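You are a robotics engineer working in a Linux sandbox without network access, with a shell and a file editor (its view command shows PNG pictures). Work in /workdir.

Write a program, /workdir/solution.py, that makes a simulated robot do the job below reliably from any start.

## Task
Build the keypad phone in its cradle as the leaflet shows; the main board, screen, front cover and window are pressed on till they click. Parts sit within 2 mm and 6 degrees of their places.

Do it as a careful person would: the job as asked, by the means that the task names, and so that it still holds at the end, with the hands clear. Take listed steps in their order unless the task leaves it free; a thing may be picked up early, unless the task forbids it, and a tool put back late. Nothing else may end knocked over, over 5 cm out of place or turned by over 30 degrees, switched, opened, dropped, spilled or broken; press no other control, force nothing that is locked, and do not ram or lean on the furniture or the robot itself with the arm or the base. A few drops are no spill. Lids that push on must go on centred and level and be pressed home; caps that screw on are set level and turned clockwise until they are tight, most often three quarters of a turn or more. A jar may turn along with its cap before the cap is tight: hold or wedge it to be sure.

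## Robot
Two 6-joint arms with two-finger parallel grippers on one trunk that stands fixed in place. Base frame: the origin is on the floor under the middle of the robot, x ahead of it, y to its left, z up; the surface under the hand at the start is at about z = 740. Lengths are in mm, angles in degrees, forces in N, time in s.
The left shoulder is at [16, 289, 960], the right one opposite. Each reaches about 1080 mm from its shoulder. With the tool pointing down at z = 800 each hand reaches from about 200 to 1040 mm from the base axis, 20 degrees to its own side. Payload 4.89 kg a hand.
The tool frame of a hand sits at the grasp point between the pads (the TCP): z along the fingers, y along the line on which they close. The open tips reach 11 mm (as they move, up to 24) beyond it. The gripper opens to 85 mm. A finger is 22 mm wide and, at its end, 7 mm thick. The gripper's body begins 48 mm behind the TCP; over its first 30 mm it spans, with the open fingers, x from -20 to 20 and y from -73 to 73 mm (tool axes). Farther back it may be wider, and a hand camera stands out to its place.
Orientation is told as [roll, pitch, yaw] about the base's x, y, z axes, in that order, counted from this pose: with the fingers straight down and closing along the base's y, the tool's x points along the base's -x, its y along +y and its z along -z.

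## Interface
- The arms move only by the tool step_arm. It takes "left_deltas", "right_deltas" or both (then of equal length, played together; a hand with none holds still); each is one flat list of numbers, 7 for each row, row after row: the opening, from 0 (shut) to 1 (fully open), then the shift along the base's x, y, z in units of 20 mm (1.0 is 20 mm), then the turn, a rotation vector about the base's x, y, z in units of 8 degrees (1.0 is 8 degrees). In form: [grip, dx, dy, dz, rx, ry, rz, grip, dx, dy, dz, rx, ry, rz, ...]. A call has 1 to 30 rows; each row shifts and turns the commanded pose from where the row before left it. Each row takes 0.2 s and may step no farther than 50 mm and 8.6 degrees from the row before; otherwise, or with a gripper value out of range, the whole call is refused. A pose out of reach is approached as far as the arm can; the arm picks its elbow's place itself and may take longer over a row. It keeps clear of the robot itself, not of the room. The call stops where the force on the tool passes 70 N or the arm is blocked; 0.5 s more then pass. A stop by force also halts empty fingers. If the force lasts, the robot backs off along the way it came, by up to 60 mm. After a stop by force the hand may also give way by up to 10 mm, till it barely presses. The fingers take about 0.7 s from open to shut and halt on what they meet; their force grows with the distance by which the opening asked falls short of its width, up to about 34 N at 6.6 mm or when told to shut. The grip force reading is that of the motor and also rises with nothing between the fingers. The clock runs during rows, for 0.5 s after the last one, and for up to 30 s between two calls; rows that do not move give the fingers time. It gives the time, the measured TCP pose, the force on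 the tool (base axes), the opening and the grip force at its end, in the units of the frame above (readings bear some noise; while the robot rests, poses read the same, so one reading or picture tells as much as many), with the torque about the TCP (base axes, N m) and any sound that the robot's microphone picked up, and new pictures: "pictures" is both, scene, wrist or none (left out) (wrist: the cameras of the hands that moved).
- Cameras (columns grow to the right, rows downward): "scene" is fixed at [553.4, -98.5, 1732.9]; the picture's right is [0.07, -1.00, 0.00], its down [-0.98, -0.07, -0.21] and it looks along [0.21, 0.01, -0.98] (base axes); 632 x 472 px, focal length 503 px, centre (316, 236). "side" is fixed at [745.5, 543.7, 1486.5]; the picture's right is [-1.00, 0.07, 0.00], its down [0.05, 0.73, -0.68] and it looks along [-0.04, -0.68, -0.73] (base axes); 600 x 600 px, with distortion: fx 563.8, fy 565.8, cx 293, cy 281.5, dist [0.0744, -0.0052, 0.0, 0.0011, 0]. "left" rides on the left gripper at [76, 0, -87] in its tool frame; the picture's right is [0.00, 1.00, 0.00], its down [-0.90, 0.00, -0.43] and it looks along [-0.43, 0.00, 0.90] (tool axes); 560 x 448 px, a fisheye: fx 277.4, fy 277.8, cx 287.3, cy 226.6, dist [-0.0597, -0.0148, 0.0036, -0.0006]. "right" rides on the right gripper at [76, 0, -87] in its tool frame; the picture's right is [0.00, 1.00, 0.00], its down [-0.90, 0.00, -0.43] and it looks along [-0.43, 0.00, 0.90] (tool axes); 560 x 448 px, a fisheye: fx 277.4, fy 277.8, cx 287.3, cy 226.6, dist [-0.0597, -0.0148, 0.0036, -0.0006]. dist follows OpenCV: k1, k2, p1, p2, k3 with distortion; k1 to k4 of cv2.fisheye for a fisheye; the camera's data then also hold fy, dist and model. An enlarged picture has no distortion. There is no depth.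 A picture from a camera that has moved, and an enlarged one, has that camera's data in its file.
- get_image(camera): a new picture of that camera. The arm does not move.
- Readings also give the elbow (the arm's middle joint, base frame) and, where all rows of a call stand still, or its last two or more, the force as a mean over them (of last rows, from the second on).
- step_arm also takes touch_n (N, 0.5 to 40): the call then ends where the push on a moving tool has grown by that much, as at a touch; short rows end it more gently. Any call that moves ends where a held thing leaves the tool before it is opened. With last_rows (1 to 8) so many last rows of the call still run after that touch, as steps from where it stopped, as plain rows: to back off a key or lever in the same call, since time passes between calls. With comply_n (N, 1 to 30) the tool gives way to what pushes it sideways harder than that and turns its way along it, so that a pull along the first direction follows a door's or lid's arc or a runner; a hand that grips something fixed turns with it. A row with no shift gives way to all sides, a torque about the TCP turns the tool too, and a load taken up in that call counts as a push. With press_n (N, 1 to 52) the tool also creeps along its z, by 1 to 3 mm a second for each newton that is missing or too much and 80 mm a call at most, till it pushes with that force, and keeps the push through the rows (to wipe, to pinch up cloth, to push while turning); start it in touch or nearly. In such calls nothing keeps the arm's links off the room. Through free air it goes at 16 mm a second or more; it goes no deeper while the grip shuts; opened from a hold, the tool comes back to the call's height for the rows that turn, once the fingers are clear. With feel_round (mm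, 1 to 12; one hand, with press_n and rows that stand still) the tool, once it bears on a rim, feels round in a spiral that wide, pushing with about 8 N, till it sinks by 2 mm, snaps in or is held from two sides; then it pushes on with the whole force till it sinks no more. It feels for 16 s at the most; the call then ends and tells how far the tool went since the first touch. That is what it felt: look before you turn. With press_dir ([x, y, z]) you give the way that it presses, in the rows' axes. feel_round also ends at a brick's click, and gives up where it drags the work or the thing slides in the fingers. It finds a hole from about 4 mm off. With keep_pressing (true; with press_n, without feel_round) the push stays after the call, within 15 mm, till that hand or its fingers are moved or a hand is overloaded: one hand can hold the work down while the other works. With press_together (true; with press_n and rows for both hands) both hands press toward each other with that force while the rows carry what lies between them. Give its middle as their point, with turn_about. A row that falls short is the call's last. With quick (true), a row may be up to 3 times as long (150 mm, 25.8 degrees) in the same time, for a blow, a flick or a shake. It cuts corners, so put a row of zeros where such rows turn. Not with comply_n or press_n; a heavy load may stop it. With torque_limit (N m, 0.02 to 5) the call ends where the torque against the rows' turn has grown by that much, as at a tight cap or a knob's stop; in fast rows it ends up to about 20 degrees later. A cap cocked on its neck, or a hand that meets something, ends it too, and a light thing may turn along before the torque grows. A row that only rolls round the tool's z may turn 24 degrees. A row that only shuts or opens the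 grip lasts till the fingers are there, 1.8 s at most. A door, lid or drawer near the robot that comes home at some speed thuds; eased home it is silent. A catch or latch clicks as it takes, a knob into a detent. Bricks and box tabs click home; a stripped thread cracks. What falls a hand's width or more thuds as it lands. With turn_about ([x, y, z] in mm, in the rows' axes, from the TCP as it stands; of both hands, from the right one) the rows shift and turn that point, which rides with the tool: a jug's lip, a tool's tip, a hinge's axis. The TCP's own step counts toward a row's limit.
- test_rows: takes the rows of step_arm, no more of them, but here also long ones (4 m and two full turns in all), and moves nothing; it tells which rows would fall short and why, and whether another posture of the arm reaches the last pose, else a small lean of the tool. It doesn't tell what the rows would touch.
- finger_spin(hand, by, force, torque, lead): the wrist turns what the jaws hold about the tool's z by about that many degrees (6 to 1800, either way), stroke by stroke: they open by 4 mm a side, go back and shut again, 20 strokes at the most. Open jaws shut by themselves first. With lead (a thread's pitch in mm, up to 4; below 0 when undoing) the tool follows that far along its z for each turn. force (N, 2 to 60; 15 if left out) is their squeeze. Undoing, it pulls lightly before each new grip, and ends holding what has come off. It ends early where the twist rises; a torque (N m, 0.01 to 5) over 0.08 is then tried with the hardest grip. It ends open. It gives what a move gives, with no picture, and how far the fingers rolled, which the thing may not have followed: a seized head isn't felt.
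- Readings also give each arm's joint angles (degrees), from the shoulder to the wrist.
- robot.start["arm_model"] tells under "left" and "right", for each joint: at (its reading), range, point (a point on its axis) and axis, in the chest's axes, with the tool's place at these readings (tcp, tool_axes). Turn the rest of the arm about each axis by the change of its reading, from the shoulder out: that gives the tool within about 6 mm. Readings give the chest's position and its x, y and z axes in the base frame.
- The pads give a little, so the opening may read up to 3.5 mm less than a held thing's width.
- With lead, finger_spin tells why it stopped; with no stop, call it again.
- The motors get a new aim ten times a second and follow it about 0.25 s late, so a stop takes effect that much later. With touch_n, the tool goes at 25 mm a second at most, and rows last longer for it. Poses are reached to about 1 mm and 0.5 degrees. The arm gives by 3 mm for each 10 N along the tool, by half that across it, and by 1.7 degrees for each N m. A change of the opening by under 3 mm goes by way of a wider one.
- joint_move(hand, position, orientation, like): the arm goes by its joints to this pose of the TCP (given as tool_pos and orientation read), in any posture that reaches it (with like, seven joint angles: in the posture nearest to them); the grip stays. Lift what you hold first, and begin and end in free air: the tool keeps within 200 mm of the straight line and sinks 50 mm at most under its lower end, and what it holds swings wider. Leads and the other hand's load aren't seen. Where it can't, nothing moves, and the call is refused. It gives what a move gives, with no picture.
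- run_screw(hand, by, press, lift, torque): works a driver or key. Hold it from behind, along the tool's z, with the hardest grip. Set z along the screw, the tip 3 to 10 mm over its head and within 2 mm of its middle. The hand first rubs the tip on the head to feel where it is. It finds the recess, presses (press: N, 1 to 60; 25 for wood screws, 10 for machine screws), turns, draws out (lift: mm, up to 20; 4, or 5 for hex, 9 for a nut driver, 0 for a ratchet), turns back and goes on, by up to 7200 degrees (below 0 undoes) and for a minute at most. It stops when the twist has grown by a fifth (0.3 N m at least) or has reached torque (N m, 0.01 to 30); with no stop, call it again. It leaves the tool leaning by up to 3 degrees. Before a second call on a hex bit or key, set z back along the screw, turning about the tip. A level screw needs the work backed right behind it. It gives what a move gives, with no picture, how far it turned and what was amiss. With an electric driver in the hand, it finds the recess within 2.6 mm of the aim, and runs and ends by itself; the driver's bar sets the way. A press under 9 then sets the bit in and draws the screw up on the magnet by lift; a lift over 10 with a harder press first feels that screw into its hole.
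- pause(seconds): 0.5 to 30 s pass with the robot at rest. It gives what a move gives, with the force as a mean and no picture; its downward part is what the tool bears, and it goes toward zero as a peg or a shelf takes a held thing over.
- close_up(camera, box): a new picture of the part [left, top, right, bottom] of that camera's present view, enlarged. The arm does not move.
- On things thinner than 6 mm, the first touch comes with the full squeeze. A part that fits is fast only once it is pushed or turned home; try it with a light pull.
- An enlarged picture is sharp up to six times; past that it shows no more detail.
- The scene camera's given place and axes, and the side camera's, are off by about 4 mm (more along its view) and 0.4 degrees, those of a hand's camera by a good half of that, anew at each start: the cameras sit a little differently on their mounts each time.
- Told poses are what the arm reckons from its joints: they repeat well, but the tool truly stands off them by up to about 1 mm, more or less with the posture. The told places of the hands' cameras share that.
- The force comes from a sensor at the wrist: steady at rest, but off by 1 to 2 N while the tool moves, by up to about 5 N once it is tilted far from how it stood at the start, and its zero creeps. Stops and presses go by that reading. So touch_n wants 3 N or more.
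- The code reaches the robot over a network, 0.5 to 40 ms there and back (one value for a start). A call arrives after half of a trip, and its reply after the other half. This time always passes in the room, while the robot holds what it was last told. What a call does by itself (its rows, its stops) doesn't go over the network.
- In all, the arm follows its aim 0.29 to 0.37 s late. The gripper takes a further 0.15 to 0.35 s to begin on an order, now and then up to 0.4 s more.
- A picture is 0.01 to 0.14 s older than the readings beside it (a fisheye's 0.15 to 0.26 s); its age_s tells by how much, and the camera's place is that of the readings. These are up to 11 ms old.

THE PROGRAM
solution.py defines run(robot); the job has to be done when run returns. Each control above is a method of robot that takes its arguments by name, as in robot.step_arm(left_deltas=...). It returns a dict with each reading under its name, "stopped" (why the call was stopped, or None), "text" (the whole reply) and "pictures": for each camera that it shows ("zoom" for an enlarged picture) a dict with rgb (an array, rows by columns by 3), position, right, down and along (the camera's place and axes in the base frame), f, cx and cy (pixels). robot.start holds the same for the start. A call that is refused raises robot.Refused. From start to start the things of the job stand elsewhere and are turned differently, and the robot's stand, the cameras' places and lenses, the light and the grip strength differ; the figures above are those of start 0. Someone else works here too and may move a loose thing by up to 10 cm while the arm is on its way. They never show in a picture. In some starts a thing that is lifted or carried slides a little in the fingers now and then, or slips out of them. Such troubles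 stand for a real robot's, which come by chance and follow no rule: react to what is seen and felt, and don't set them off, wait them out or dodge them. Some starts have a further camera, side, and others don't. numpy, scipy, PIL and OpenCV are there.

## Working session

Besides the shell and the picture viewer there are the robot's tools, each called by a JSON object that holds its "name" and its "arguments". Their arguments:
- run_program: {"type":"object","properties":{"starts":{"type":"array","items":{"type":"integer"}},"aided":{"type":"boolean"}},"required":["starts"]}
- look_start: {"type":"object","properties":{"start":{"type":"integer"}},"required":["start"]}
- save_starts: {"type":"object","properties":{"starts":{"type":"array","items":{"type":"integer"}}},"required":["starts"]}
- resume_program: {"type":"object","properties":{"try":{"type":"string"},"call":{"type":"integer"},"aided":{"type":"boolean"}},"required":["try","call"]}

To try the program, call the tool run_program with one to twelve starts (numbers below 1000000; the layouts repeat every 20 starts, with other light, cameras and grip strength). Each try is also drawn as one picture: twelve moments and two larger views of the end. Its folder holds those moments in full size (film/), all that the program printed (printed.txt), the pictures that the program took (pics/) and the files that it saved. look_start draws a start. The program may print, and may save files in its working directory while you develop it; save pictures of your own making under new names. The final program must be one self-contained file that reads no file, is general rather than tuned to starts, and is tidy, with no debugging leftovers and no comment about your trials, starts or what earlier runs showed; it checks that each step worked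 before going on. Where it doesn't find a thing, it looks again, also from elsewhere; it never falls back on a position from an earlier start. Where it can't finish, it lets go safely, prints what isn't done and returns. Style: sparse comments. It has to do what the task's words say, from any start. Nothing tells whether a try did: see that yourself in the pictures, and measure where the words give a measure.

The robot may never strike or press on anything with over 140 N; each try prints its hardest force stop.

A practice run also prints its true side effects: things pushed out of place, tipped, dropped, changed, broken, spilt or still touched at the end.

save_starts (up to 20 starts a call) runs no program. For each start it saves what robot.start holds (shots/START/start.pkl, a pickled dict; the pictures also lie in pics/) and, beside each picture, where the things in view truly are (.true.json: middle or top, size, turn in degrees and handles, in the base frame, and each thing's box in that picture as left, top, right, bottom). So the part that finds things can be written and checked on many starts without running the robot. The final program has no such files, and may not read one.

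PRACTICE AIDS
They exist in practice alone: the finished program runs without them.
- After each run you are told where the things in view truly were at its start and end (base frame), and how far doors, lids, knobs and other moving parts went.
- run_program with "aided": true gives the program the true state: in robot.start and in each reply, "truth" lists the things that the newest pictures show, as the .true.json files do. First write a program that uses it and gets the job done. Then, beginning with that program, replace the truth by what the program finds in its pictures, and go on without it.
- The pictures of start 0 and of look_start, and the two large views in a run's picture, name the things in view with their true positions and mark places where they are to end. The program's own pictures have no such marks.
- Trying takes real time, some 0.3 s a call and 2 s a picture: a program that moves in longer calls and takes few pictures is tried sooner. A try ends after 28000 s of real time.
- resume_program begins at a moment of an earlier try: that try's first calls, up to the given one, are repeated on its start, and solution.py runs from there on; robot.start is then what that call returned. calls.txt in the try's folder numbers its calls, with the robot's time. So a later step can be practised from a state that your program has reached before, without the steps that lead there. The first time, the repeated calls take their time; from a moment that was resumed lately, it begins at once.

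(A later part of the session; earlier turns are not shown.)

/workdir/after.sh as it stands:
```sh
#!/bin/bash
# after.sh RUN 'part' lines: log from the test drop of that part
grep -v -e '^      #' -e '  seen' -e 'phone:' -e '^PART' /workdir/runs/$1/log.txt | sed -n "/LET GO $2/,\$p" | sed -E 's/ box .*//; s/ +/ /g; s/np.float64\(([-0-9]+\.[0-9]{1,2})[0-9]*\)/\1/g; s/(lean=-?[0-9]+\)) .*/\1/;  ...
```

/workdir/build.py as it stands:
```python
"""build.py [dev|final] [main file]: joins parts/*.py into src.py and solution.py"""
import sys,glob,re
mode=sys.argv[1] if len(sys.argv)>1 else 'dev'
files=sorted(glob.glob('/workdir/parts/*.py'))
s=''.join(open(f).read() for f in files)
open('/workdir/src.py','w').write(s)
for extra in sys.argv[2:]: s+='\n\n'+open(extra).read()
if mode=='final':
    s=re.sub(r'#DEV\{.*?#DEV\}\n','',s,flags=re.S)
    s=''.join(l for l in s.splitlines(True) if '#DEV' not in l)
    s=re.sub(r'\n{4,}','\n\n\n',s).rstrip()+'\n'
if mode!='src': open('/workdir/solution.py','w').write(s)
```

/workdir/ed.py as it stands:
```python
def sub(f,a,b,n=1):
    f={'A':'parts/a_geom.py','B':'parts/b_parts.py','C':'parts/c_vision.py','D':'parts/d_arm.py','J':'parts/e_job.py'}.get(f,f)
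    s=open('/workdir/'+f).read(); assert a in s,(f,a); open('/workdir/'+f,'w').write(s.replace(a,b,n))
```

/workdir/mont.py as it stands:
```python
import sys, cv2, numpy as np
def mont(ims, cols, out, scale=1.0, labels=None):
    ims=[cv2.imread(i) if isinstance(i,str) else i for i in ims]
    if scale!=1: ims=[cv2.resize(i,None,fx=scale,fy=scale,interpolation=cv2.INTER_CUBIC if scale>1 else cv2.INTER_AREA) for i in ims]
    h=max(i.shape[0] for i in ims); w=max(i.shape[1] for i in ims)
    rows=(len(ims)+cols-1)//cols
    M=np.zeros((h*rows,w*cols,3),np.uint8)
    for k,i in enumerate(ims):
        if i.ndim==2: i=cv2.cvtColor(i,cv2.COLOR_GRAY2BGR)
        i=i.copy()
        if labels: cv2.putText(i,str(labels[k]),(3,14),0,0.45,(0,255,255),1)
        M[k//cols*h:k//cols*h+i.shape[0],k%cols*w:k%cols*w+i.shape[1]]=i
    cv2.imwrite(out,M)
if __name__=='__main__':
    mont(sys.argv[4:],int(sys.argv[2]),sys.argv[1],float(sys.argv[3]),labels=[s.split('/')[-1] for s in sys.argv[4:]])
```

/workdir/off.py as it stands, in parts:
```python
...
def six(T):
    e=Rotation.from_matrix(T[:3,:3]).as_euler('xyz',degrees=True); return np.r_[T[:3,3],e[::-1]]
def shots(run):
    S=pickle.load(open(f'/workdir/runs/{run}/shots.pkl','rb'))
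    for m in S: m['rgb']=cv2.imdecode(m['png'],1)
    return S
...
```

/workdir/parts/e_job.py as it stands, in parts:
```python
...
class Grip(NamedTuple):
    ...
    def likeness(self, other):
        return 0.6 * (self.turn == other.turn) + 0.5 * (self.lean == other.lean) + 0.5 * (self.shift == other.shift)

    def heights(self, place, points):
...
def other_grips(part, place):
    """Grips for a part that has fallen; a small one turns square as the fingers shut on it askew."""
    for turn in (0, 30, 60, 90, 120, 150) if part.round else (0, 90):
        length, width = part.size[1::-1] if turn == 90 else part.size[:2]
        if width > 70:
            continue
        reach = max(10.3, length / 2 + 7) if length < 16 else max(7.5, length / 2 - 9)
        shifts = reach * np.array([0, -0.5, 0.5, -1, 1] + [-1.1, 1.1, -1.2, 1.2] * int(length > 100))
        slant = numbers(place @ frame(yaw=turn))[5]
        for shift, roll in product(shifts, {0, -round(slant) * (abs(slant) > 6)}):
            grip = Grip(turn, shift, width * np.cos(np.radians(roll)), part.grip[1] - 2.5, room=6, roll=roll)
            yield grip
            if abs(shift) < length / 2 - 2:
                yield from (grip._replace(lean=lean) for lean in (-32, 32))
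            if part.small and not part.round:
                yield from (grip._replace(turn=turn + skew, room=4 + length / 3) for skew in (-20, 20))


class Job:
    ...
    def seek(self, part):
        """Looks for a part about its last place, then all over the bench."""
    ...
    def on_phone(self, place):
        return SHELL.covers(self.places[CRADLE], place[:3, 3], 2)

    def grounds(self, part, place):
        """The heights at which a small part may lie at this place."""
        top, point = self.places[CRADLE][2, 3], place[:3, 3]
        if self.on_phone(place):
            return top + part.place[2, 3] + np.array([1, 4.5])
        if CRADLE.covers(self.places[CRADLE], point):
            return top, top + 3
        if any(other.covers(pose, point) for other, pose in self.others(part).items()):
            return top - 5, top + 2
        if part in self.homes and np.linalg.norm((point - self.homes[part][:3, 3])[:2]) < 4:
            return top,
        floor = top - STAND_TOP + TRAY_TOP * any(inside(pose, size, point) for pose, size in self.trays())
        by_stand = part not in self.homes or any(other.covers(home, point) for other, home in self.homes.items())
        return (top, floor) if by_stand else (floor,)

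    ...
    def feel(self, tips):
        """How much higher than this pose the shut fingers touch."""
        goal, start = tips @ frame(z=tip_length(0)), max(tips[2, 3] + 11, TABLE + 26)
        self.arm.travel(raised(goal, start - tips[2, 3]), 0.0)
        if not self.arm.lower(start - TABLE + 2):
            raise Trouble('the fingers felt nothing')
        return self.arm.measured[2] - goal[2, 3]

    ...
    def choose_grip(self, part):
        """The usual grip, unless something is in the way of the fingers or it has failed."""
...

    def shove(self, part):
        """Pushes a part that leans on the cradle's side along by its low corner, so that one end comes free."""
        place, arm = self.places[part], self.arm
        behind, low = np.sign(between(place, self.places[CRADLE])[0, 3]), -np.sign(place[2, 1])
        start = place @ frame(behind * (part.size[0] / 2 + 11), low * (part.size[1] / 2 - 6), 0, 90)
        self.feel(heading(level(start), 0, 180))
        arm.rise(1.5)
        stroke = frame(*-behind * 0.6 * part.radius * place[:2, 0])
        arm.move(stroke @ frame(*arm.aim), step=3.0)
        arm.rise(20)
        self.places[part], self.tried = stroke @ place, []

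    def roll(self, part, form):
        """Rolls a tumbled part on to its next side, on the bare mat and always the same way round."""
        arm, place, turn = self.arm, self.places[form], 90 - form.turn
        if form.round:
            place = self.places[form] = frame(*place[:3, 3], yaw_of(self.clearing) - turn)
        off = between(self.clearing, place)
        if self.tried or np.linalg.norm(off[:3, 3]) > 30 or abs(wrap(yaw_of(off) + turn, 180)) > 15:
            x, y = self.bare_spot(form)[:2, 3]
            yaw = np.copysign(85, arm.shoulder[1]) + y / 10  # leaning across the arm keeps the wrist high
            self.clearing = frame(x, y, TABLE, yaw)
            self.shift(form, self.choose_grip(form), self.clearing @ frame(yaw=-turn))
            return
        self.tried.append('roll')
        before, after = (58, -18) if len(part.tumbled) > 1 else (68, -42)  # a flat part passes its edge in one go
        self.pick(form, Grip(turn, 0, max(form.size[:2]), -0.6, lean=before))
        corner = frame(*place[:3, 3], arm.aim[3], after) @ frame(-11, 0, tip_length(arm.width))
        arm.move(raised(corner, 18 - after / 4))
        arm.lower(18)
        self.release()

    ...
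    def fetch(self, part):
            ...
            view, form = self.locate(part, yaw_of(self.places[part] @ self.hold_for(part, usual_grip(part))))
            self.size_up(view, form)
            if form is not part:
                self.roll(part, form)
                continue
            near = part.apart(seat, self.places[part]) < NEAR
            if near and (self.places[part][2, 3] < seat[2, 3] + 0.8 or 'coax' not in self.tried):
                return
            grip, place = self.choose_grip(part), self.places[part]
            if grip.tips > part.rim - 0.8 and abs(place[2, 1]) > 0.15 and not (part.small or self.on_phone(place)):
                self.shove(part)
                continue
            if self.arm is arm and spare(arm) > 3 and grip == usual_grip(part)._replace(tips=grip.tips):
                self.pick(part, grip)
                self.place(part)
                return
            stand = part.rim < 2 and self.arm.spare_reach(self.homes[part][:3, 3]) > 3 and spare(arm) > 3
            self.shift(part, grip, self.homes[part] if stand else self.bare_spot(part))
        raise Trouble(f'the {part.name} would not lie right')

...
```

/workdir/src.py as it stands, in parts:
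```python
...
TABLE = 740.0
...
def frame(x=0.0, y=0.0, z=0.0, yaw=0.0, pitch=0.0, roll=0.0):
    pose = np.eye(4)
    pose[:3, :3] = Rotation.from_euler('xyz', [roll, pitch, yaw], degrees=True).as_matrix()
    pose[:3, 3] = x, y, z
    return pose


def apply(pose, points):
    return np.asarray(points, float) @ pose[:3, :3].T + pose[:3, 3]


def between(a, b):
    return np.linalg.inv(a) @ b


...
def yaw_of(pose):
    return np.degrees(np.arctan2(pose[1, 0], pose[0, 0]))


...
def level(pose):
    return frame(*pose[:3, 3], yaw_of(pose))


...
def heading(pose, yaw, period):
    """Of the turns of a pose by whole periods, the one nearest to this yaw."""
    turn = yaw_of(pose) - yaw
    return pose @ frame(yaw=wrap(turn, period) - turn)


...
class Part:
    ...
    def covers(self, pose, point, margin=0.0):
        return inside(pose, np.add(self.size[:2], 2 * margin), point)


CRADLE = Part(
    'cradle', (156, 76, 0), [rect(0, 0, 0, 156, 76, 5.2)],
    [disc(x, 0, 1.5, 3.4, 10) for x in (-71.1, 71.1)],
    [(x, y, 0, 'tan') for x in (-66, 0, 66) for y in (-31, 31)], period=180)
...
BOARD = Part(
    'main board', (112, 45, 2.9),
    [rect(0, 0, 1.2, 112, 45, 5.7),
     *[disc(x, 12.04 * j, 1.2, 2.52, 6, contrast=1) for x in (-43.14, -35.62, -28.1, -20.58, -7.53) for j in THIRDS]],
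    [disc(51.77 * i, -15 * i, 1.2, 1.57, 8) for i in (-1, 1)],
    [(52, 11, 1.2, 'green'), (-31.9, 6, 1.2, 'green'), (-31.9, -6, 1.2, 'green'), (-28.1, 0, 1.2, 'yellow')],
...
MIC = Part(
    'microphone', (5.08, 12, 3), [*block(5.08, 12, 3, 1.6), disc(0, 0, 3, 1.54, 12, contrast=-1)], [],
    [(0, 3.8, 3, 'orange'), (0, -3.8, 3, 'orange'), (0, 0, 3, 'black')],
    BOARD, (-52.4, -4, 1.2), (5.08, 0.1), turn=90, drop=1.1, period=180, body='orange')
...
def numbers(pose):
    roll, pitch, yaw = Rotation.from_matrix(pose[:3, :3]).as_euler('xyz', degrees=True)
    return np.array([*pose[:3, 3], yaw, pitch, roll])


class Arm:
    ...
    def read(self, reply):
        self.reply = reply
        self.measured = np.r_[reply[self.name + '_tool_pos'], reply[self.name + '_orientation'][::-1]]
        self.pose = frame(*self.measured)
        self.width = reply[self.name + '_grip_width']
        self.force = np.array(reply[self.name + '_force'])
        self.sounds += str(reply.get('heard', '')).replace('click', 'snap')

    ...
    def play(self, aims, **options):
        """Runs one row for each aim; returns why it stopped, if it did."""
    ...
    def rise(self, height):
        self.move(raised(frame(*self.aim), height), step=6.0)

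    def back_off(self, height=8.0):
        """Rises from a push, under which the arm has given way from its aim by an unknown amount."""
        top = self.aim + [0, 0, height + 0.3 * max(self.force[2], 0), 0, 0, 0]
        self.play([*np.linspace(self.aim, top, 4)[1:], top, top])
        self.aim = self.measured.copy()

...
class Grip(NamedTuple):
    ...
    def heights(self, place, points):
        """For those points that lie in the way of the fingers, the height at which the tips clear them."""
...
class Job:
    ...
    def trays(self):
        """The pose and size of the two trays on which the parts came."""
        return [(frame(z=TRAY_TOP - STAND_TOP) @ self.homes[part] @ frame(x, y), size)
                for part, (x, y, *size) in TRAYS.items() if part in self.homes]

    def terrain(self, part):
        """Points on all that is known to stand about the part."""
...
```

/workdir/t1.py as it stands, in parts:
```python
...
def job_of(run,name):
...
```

View /workdir/v/a1.png

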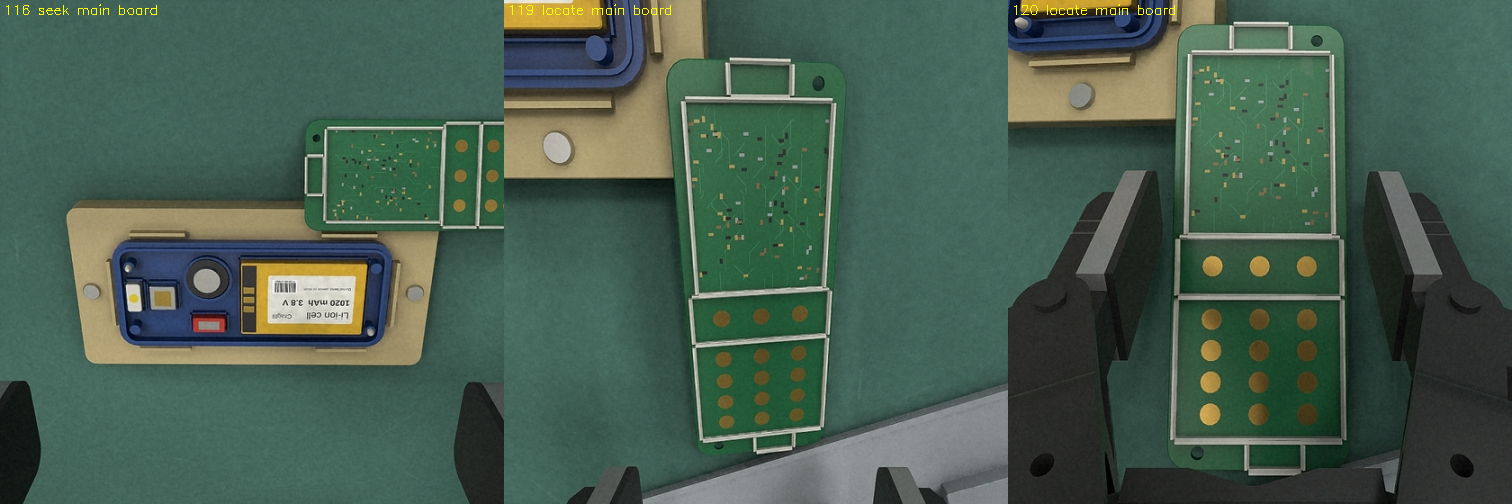

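```bash
cd /workdir && ./after.sh 052_start1 'earpiece' 16; echo; ./after.sh 052_start1 'call keypad' 10; echo;  ./after.sh 052_start17 'vibration' 24; echo; ./after.sh 052_start18 'torch' 7
```

```text
 LET GO earpiece 101 mm before the seat of 240
TROUBLE test drop <171>
 changes [([720.8, -41.4, 761.6])]
 seek earpiece 0.8 [715.1 -42.3 763.2 -83.3 0 0. ] 2 <172>
 locate earpiece 0.5 [716.6 -48.4 765.3 -0.6 -26.9 1.9] (2.7, 14.1, 5.67)
 felt -6.3 pose [716.7 -50.5 758.9 -0.6 -26.9 1.9 ] <173>
 grip [90. 0 2.7 2.9 9. 0 0. ] costs [0.6 1.3 1.3 1.4] usual 0.63 <174>
 open fingers 0.2 [ -0.1 0.7 -27.3 90.3 0 0.1] 
TROUBLE the earpiece is not between the fingers <175>
 locate earpiece 0.7 [712.9 -46.1 755.1 0.1 0 0. ] (2.7, 14.1, 5.67)
 not felt <176>
 grip [ 0 -10.3 14.1 0.1 6. 0 0. ] costs [ 2.0 10.5 11.0 12.5] usual 12.54 <177>
 open fingers 0.3 [ 10.4 -0.2 -24.6 1.4 0 -0. ] 
TROUBLE the earpiece is not between the fingers <178>
 locate earpiece 0.3 [719.4 -47.5 761.6 6. 2.3 17.3]  <179>
 changes [([698.4, -43.6, 761.6])] <180>.. <183>

 LET GO call keypad 246 mm before the seat of 340
TROUBLE test drop <242>.. <250>
 seek call keypad 0.5 [ 886.3 -301.8 748.1 -92.8 0 0. ] 10 <251>
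 locate call keypad 0.3 [ 884. -292.7 756.4 -104.6 0 -0. ] (13, 40, 5.56) <252>.. <260>
 seek call keypad 0.4 [ 886.4 -302.0 747.2 -93.4 0 0. ] 10
TROUBLE the call keypad was not where it had been <261>
 locate call keypad 0.3 [ 887.1 -291.0 748.7 -102. 0 0. ] (13, 40, 5.56) <262>.. <270>
 seek call keypad 0.4 [ 886.2 -301.2 748.1 -91.5 0 0. ] 10
TROUBLE the call keypad was not where it had been <271>
 locate call keypad 0.3 [ 887.3 -290.6 747.3 -101.7 0 0. ] (13, 40, 5.56) <272>.. <280>

 LET GO vibration motor 204 mm before the seat of 240
TROUBLE test drop <56>.. <64>
 seek vibration motor 0.6 [ 703.8 299.4 746.0 -164.5 0 -0. ] 10 <65>
 locate vibration motor 0.2 [706.9 299.9 744.7 2.2 0 0. ] (14, 4.7, 7) <66>.. <74>
 seek vibration motor 0.3 [ 709.3 295.0 744.3 -166.7 0 -0. ] 10 <75>.. <97>
TROUBLE the vibration motor was not where it had been <98>
 locate vibration motor 0.5 [ 763.2 -184.5 744.7 -20.7 0 -0. ] (14, 7, 4.76)
 not felt <99>
 grip [110. 10.5 14. -0.6 6.3 0 0. ] costs [ 2. 12.6 12.6 13.2] usual 14.09
TROUBLE the right arm fell short <100>
 locate vibration motor 0.6 [ 763.7 -183.5 744.7 -20.9 0 0. ] (14, 4.7, 7)
 not felt <101>
 grip [110. 10.3 14. 1.1 5.5 0 0. ] costs [3.1 7.4 7.4 8.1 ] usual 9.45
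TROUBLE the fingers met something by the vibration motor <102>
 locate vibration motor 0.6 [ 761.8 -184.7 753.9 -17.9 0 0. ] (14, 7, 4.76)
 felt -2.2 pose [ 762.3 -184.7 751.7 -19.1 0 0. ] <103>
 grip [0. 0 7. 1.3 9. 0 0. ] costs [1. 1.3 1.3 1.7 ] usual 1.0 <104>
 open fingers 0.5 [ 0.5 -0.1 -25.7 -0.7 -0.0 -0.4 ] 
TROUBLE the fingers missed the vibration motor <105>
 locate vibration motor 0.5 [ 762.4 -182.8 754. -28.1 0 0. ] (14, 7, 4.76)
 felt -1.9 pose [ 763.1 -183.0 752.0 -28.2 0 0. ] <106>
 grip [ 90. 0 14. 0.5 6. -32. 0 ] costs [1.8 2.4 2.5 2.6 ] usual 2.6 <107>
 open fingers 0.3 [-13.7 0.0 -28.0 -89.0 0.8 -32.0] grounded
TROUBLE the vibration motor is not between the fingers <108>

 LET GO torch lamp 38 mm before the seat of 340
TROUBLE test drop <148>
 changes [([789.4, 1.3, 754.5])]
 seek torch lamp 1.0 [788.7 0.3 752.6 -93.1 -29.5 -7.9] 2 <149>
 locate torch lamp 0.8 [786.5 0.4 754.7 -90.9 -29.6 -10.0] (6.1, 13, 4.7)
TROUBLE the right arm fell short <150>
 locate torch lamp 0.7 [786.0 -0.2 758.4 84.2 31.0 1.0] (4.7, 13, 6.1)
```

```bash
cd /workdir && python3 - <<'E'
from off import *
ims=[];N=[]
for run,I in (('052_start1',(139,140,151,171,172,242,251)),('052_start17',(56,65))):
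    S=shots(run)
    for i in I: ims.append(S[i]['rgb'][:,:,::-1]); N.append(f"{run[4:]} {i} {S[i]['tag']}")
mont(ims,3,'v/a.png',.85,N)
E
```

```text
(no output)
```

View /workdir/v/a.png

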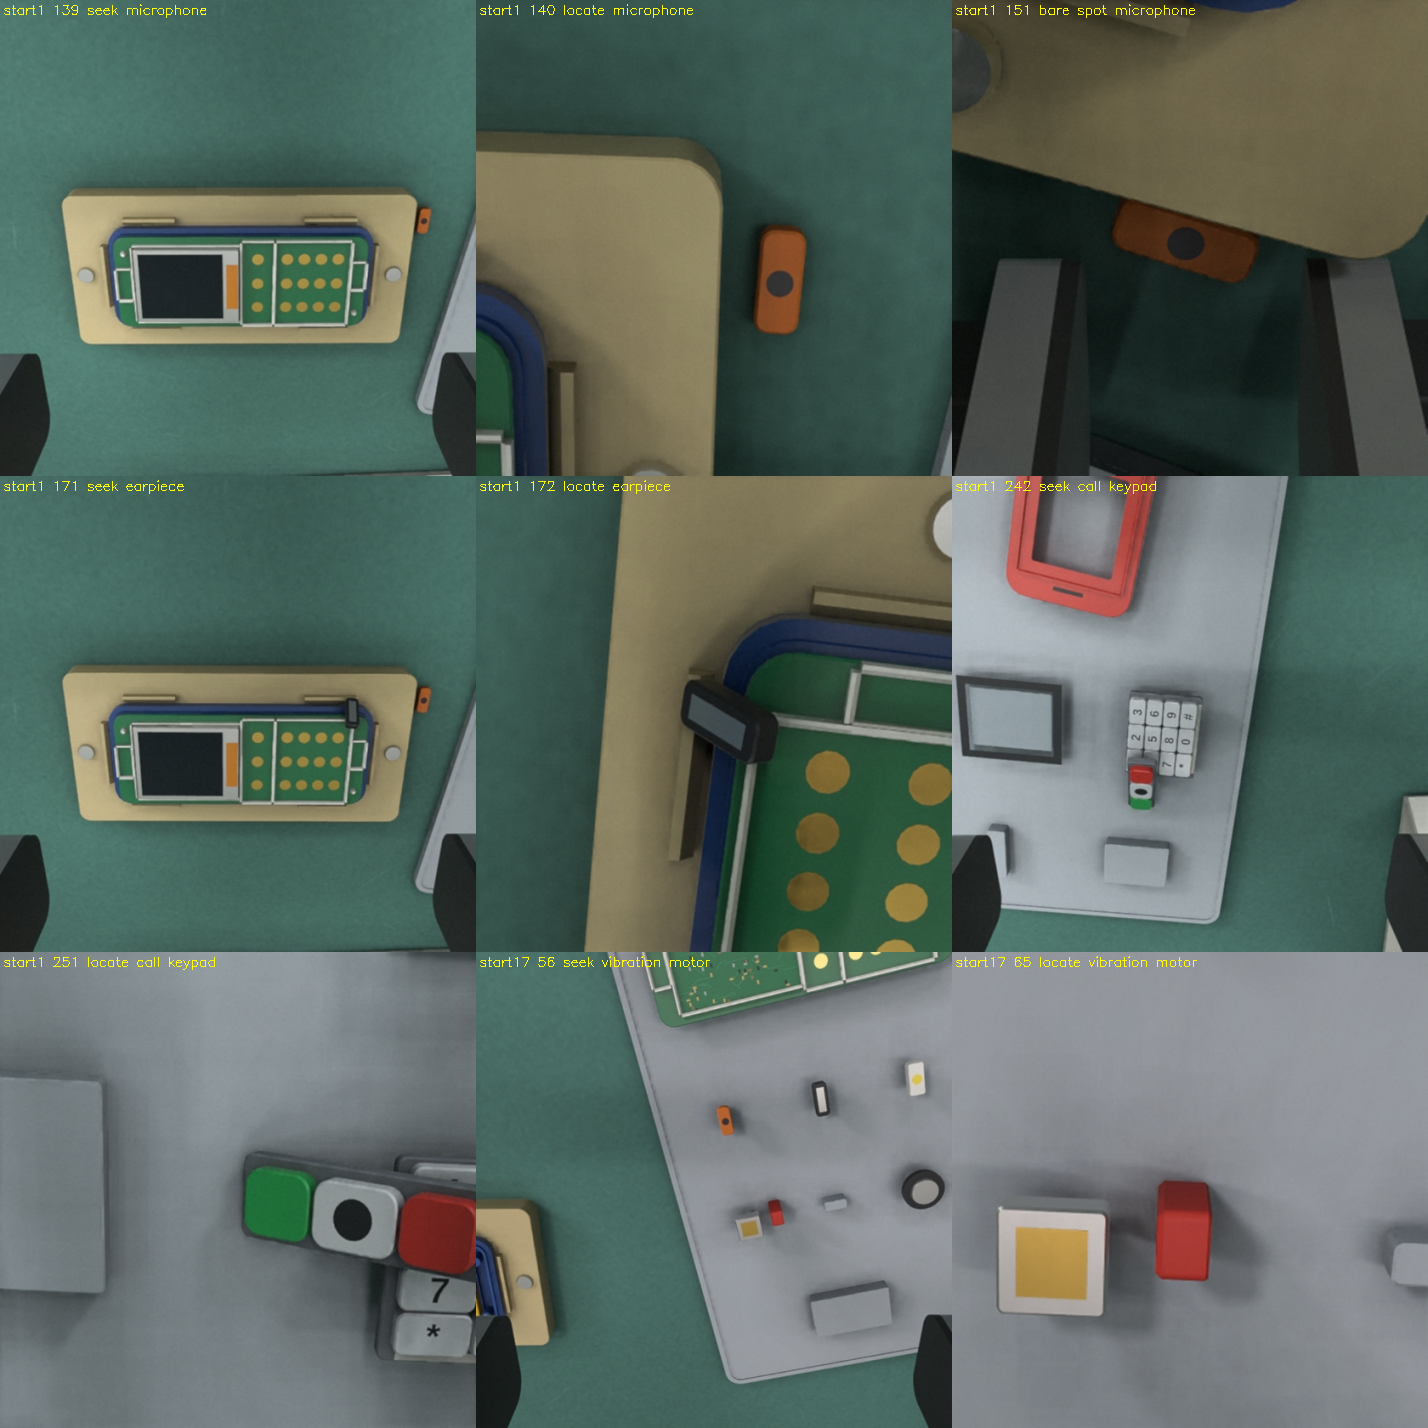

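```bash
cd /workdir && python3 build.py src; cat > t30.py <<'E'
from t1 import *
j=job_of('052_start1','microphone'); j.places[MIC]=frame(717.1,-5.2,741.1,87.7); j.arm=j.arms[0]
print([ (six(t)[:4],s) for t,s in j.trays()], six(j.places[CRADLE]))
T=j.terrain(MIC)
for sh in (-10.3,-7.7,-5.15,5.15,10.3):
    g=Grip(0,sh,12,-2.4,6); P=apply(np.linalg.inv(j.places[MIC]@g.pose),T); x,y,z=P.T
    sw=(np.abs(x)<11.8)&(np.abs(y)>5.8)&(np.abs(y)-9<12)&(z>0)
    print(sh,g.heights(j.places[MIC],T).max().round(1),sw.sum(),P[sw][:3].round(1).tolist())
E
python3 t30.py
```

```text
[(array([709.7 ,  84.34, 743.92, -97.44]), [140, 250]), (array([ 831.74, -326.05,  743.92,  -95.39]), [150, 250])] [740.   -90.35 752.12 -89.9    0.     0.  ]
-10.3 14.0 108 [[-11.8, -13.6, 14.0], [-11.7, -15.6, 14.0], [-11.6, -17.5, 14.0]]
-7.7 11.0 89 [[-0.1, 14.9, 11.0], [-0.0, 13.0, 11.0], [0.0, 11.0, 11.0]]
-5.15 11.0 73 [[-2.7, 14.9, 11.0], [-2.6, 13.0, 11.0], [-2.5, 11.0, 11.0]]
5.15 11.0 9 [[-11.7, -14.3, 11.0], [-11.7, -16.2, 11.0], [-11.6, -18.2, 11.0]]
10.3 2.8 39 [[11.7, -20.8, 2.8], [10.9, -6.8, 2.8], [10.8, -8.8, 2.8]]
```

```bash
cd /workdir && cp -r parts parts_052 && python3 - <<'E'
from ed import sub
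import re
sub('J','''        shifts = reach * np.array([0, -0.5, 0.5, -1, 1] + [-1.1, 1.1, -1.2, 1.2] * int(length > 100))
        slant = numbers(place @ frame(yaw=turn))[5]
        for shift, roll in product(shifts, {0, -round(slant) * (abs(slant) > 6)}):
''','''        slant = numbers(place @ frame(yaw=turn))[5]
        for shift, roll in product(np.linspace(-reach, reach, 9), {0, -round(slant) * (abs(slant) > 6)}):
''')
sub('J','''        return 0.6 * (self.turn == other.turn) + 0.5 * (self.lean == other.lean) + 0.5 * (self.shift == other.shift)
''','''        near = abs(self.shift - other.shift) < 3
        return 0.6 * (self.turn == other.turn) + 0.5 * (self.lean == other.lean) + 0.5 * near
''')
s=open('parts/e_job.py').read()
a=s.index('    def shove('); b=s.index('    def roll(')
s=s[:a]+'''    def shove_board(self):
        """Pushes the board by its lower rail off what it leans on."""
        place, arm = self.places[BOARD], self.arm
        low = -np.sign(place[2, 1])
        self.feel(heading(place @ frame(20, 9 * low, BOARD.rim), 0, 180))
        stroke = 36 * low * place[:2, 1]
        arm.play(np.linspace(arm.aim, arm.aim + [*stroke, 0, 0, 0, 0], 28), press_n=2)
        arm.back_off()
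        self.places[BOARD] = frame(*place[:2, 3] + 0.9 * stroke, TABLE + 3, yaw_of(place))

'''+s[b:]
open('parts/e_job.py','w').write(s)
sub('J','''            grip, place = self.choose_grip(part), self.places[part]
            if grip.tips > part.rim - 0.8 and abs(place[2, 1]) > 0.15 and not (part.small or self.on_phone(place)):
                self.shove(part)
                continue
''','''            if part is BOARD and abs(self.places[part][2, 1]) > 0.2 and not self.on_phone(self.places[part]):
                self.shove_board()
                continue
            grip = self.choose_grip(part)
''')
E
python3 redo.py 049_start11 'main board' 0
```

```text
049_start11 call 474 main board
```

{"name": "resume_program", "arguments": {"try": "049_start11", "call": 474, "aided": true}}

```text
start 11: the program ran to its end; ended at 1227 s after 122 calls; force stops 0; side effects: none; picture: runs/053_start11/film.png
truly, at the start (base frame, mm): back shell middle [777.0, 119.0, 745.0], turned -89.0 degrees; slim battery middle [702.0, 326.0, 754.0], turned -74.0 degrees; round loudspeaker middle [634.0, 345.0, 754.0], turned -74.0 degrees; vibration motor middle [645.0, 309.0, 754.0], turned -74.0 degrees; square camera middle [656.0, 271.0, 754.0], turned -74.0 degrees; torch lamp middle [586.0, 331.0, 754.0], turned -74.0 degrees; earpiece middle [597.0, 295.0, 753.0], turned -74.0 degrees; microphone middle [608.0, 257.0, 753.0], turned -74.0 degrees; number keypad middle [670.0, -123.0, 754.0], turned -96.0 degrees; call keypad middle [737.0, -208.0, 754.0], turned -96.0 degrees; main board middle [536.0, 277.0, 752.0], turned -74.0 degrees; small screen middle [744.0, -139.0, 753.0], turned -96.0 degrees; front cover middle [552.0, -161.0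, 749.0], turned -136.0 degrees; screen window middle [663.0, -191.0, 752.0], turned -96.0 degrees; small parts board middle [618.0, 301.0, 745.0], turned -74.0 degrees; fascia parts board middle [656.0, -158.0, 745.0], turned -96.0 degrees
truly, at the end (base frame, mm): back shell middle [690.0, 60.0, 757.0], turned -90.0 degrees; slim battery middle [691.0, 82.0, 756.0], turned -90.0 degrees; round loudspeaker middle [683.0, 41.0, 756.0], turned -65.0 degrees; vibration motor middle [704.0, 41.0, 756.0], turned 90.0 degrees; square camera middle [691.0, 21.0, 756.0], turned -90.0 degrees; torch lamp middle [691.0, 9.0, 756.0], turned 88.0 degrees; earpiece middle [597.0, 295.0, 753.0], turned -74.0 degrees; microphone middle [608.0, 257.0, 753.0], turned -74.0 degrees; number keypad middle [670.0, -123.0, 754.0], turned -96.0 degrees; call keypad middle [737.0, -208.0, 754.0], turned -96.0 degrees; main board middle [625.0, 90.0, 741.0], turned -90.0 degrees; small screen middle [744.0, -139.0, 753.0], turned -96.0 degrees; front cover middle [552.0, -161.0, 749.0], turned -136.0 degrees; screen window middle [663.0, -191.0, 752.0], turned -96.0 degrees; button cap middle [588.0, 515.0, 756.0], turned -90.0 degrees; charge display middle [655.0, 485.0, 754.0], turned -90.0 degrees
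Trouble: the main board was not where it had been.
Trouble: the main board was not where it had been.
Trouble: the fingers missed the main board.
Trouble: the fingers missed the main board.
Trouble: the fingers missed the main board.
Trouble: the fingers missed the main board.
Trouble: the fingers missed the main board.
Trouble: the fingers missed the main board.
Trouble: the fingers missed the main board.
Trouble: the fingers missed the main board.
it gave up
```

```bash
cd /workdir && ./after.sh 053_start11 'main board' 20; grep -m4 -B1 press_n runs/053_start11/log.txt | cut -c1-150 | head -8
```

```text
 LET GO main board <0>
 changes [([689.7 , 59.7, 760.2])] <1>
 seek main board 0.8 [641.0 93.4 746.6 -85.7 -0.2 18.2] 3 <2>
 locate main board 0.8 [640.8 93.1 747.6 -86.1 -0.8 19.7] 
 felt 0.2 pose [640.8 93.1 747.9 -86.1 -0.8 19.7] <3>
 locate main board 0.4 [620.3 91.5 746.4 -87.7 0 -0. ]  <4>
 changes [([689.7 , 59.7, 760.2])]
 seek main board 0.8 [633. 91.5 745.4 -87.2 -0.3 15.0] 2
TROUBLE the main board was not where it had been <5>
 locate main board 0.8 [633.3 91.5 745.8 -87.4 -0.4 16.9] 
 felt 0.1 pose [633.3 91.5 746.0 -87.4 -0.4 16.9] <6>
 locate main board 0.4 [612.2 90.1 739.1 -89.4 0 0. ]  <7>
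 changes [([689.7 , 59.7, 760.2])]
 seek main board 0.8 [624. 89.8 740.5 -88.9 0 -0. ] 2
TROUBLE the main board was not where it had been <8>
 locate main board 0.8 [624.4 89.8 739.3 -89.4 0 -0. ] 
 felt 0.1 pose [624.4 89.8 739.5 -89.4 0 -0. ]
 grip [ 0 0. 45. 12.6 6. -32. 0 ] costs [32.4 32.5 32.5 32.6] usual 33.87 <9>
 open fingers 0.8 [-17.2 0.0 -32.6 0.3 32. 0.3] 
TROUBLE the fingers missed the main board <10>
      #487 l t=990.5 n=30 at [625.7  72.2 768.9 -86.3  -0.7  19.7] err [ 0.5 -0.1  8.3 -0.1  0.1  0. ] F [ 0.4 -1.2  0.8] o=0.0 w=0.0 g=33.8 {'touch_n
      #488 l t=996.8 n=28 at [595.4  70.1 763.3 -86.4  -0.7  20. ] err [ 4.   0.3 -5.6 -0.2  0.1  0.3] F [ 4.6 -1.   4.2] o=0.0 w=0.0 g=34.4 {'press_n
--
      #501 l t=1030.3 n=30 at [618.4  71.2 767.7 -87.5  -0.5  16.9] err [ 0.2  0.1  6.7 -0.   0.  -0. ] F [ 0.2 -0.8  0.4] o=0.0 w=0.0 g=32.6 {'touch_
      #502 l t=1036.5 n=28 at [586.1  69.8 763.7 -87.6  -0.5  17.2] err [ 2.3  0.3 -4.  -0.1  0.   0.3] F [ 4.6 -0.5  4.9] o=0.0 w=0.0 g=29.6 {'press_
```

```bash
cd /workdir && python3 - <<'E'
from ed import sub
s=open('parts/e_job.py').read()
a=s.index('    def shove_board('); b=s.index('    def roll(')
s=s[:a]+'''    def shove(self, part):
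        """Pushes a long part along the cradle's side till one end is free, or by that end away from the cradle."""
        arm, place, (length, width) = self.arm, level(self.places[part]), part.size[:2]
        middle = between(place, self.places[CRADLE])[:2, 3]
        free = abs(middle[0]) + (length - CRADLE.size[0]) / 2
        if free < 28:
            start, stroke, travel = (length / 2 + 11, 6 - width / 2), (-1, 0), 40 - free
        else:
            start, stroke, travel = (min(0, free - length / 2 - 14), width / 2 + 11), (0, -1), 42
        tips = place @ frame(*start * np.sign(middle), 0, 90 * stroke[0])
        self.feel(heading(tips, 0, 180))
        arm.rise(1.5)
        way = place[:2, :2] @ (stroke * np.sign(middle))
        arm.play(np.linspace(arm.aim, arm.aim + [*way * travel, 0, 0, 0, 0], 20), touch_n=8)
        arm.back_off(20)
        self.tried = []
        self.seek(part)

'''+s[b:]
open('parts/e_job.py','w').write(s)
sub('J','''            if part is BOARD and abs(self.places[part][2, 1]) > 0.2 and not self.on_phone(self.places[part]):
                self.shove_board()
                continue
            grip = self.choose_grip(part)
''','''            grip = self.choose_grip(part)
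            if grip.tips > part.rim - 1.4 and part.size[0] > 100 and self.by_cradle(self.places[part]):
                self.shove(part)
                continue
''')
sub('J','''    def grounds(self, part, place):
        """The heights at which a small part may lie at this place."""
        top, point = self.places[CRADLE][2, 3], place[:3, 3]
''','''    def by_cradle(self, place):
        return CRADLE.covers(self.places[CRADLE], place[:3, 3], 40) and not self.on_phone(place)

    def grounds(self, part, place):
        """The heights at which a small part may lie at this place."""
        top, point = (self.places[CRADLE] if self.arm.cradle is None else self.arm.cradle)[2, 3], place[:3, 3]
''')
E
python3 redo.py 049_start11 'main board' 0
```

```text
049_start11 call 474 main board
```

```bash
cd /workdir && wc -l parts/*.py && diff parts_052/e_job.py parts/e_job.py
```

```text
  108 parts/a_geom.py
  173 parts/b_parts.py
  275 parts/c_vision.py
  207 parts/d_arm.py
  686 parts/e_job.py
 1449 total
23c23,24
<         return 0.6 * (self.turn == other.turn) + 0.5 * (self.lean == other.lean) + 0.5 * (self.shift == other.shift)
---
>         near = abs(self.shift - other.shift) < 3
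>         return 0.6 * (self.turn == other.turn) + 0.5 * (self.lean == other.lean) + 0.5 * near
45d45
<         shifts = reach * np.array([0, -0.5, 0.5, -1, 1] + [-1.1, 1.1, -1.2, 1.2] * int(length > 100))
47c47
<         for shift, roll in product(shifts, {0, -round(slant) * (abs(slant) > 6)}):
---
>         for shift, roll in product(np.linspace(-reach, reach, 9), {0, -round(slant) * (abs(slant) > 6)}):
172a173,175
>     def by_cradle(self, place):
>         return CRADLE.covers(self.places[CRADLE], place[:3, 3], 40) and not self.on_phone(place)
> 
175c178
<         top, point = self.places[CRADLE][2, 3], place[:3, 3]
---
>         top, point = (self.places[CRADLE] if self.arm.cradle is None else self.arm.cradle)[2, 3], place[:3, 3]
458,462c461,470
<         """Pushes a part that leans on the cradle's side along by its low corner, so that one end comes free."""
<         place, arm = self.places[part], self.arm
<         behind, low = np.sign(between(place, self.places[CRADLE])[0, 3]), -np.sign(place[2, 1])
<         start = place @ frame(behind * (part.size[0] / 2 + 11), low * (part.size[1] / 2 - 6), 0, 90)
<         self.feel(heading(level(start), 0, 180))
---
>         """Pushes a long part along the cradle's side till one end is free, or by that end away from the cradle."""
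>         arm, place, (length, width) = self.arm, level(self.places[part]), part.size[:2]
>         middle = between(place, self.places[CRADLE])[:2, 3]
>         free = abs(middle[0]) + (length - CRADLE.size[0]) / 2
>         if free < 28:
>             start, stroke, travel = (length / 2 + 11, 6 - width / 2), (-1, 0), 40 - free
>         else:
>             start, stroke, travel = (min(0, free - length / 2 - 14), width / 2 + 11), (0, -1), 42
>         tips = place @ frame(*start * np.sign(middle), 0, 90 * stroke[0])
>         self.feel(heading(tips, 0, 180))
464,467c472,476
<         stroke = frame(*-behind * 0.6 * part.radius * place[:2, 0])
<         arm.move(stroke @ frame(*arm.aim), step=3.0)
<         arm.rise(20)
<         self.places[part], self.tried = stroke @ place, []
---
>         way = place[:2, :2] @ (stroke * np.sign(middle))
>         arm.play(np.linspace(arm.aim, arm.aim + [*way * travel, 0, 0, 0, 0], 20), touch_n=8)
>         arm.back_off(20)
>         self.tried = []
>         self.seek(part)
594,595c603,604
<             grip, place = self.choose_grip(part), self.places[part]
<             if grip.tips > part.rim - 0.8 and abs(place[2, 1]) > 0.15 and not (part.small or self.on_phone(place)):
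---
>             grip = self.choose_grip(part)
>             if grip.tips > part.rim - 1.4 and part.size[0] > 100 and self.by_cradle(self.places[part]):
```

{"name": "resume_program", "arguments": {"try": "049_start11", "call": 474, "aided": true}}

```text
start 11: the program ran to its end; ended at 1152 s after 83 calls; force stops 0; side effects: none; picture: runs/054_start11/film.png
truly, at the start (base frame, mm): back shell middle [777.0, 119.0, 745.0], turned -89.0 degrees; slim battery middle [702.0, 326.0, 754.0], turned -74.0 degrees; round loudspeaker middle [634.0, 345.0, 754.0], turned -74.0 degrees; vibration motor middle [645.0, 309.0, 754.0], turned -74.0 degrees; square camera middle [656.0, 271.0, 754.0], turned -74.0 degrees; torch lamp middle [586.0, 331.0, 754.0], turned -74.0 degrees; earpiece middle [597.0, 295.0, 753.0], turned -74.0 degrees; microphone middle [608.0, 257.0, 753.0], turned -74.0 degrees; number keypad middle [670.0, -123.0, 754.0], turned -96.0 degrees; call keypad middle [737.0, -208.0, 754.0], turned -96.0 degrees; main board middle [536.0, 277.0, 752.0], turned -74.0 degrees; small screen middle [744.0, -139.0, 753.0], turned -96.0 degrees; front cover middle [552.0, -161.0, 749.0], turned -136.0 degrees; screen window middle [663.0, -191.0, 752.0], turned -96.0 degrees; small parts board middle [618.0, 301.0, 745.0], turned -74.0 degrees; fascia parts board middle [656.0, -158.0, 745.0], turned -96.0 degrees
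truly, at the end (base frame, mm): back shell middle [690.0, 60.0, 757.0], turned -90.0 degrees; slim battery middle [690.0, 82.0, 756.0], turned -90.0 degrees; vibration motor middle [703.0, 41.0, 756.0], turned 90.0 degrees; square camera middle [691.0, 21.0, 756.0], turned -90.0 degrees; torch lamp middle [691.0, 9.0, 756.0], turned 88.0 degrees; earpiece middle [597.0, 295.0, 753.0], turned -74.0 degrees; microphone middle [608.0, 257.0, 753.0], turned -74.0 degrees; number keypad middle [670.0, -123.0, 754.0], turned -96.0 degrees; call keypad middle [737.0, -208.0, 754.0], turned -96.0 degrees; main board middle [690.0, 60.0, 761.0], turned -90.0 degrees; small screen middle [744.0, -139.0, 753.0], turned -96.0 degrees; front cover middle [552.0, -161.0, 749.0], turned -136.0 degrees; screen window middle [663.0, -191.0, 752.0], turned -96.0 degrees; button cap middle [588.0, 515.0, 756.0], turned -90.0 degrees; charge display middle [655.0, 485.0, 754.0], turned -90.0 degrees; charging board middle [655.0, 547.0, 758.0], turned -90.0 degrees
```

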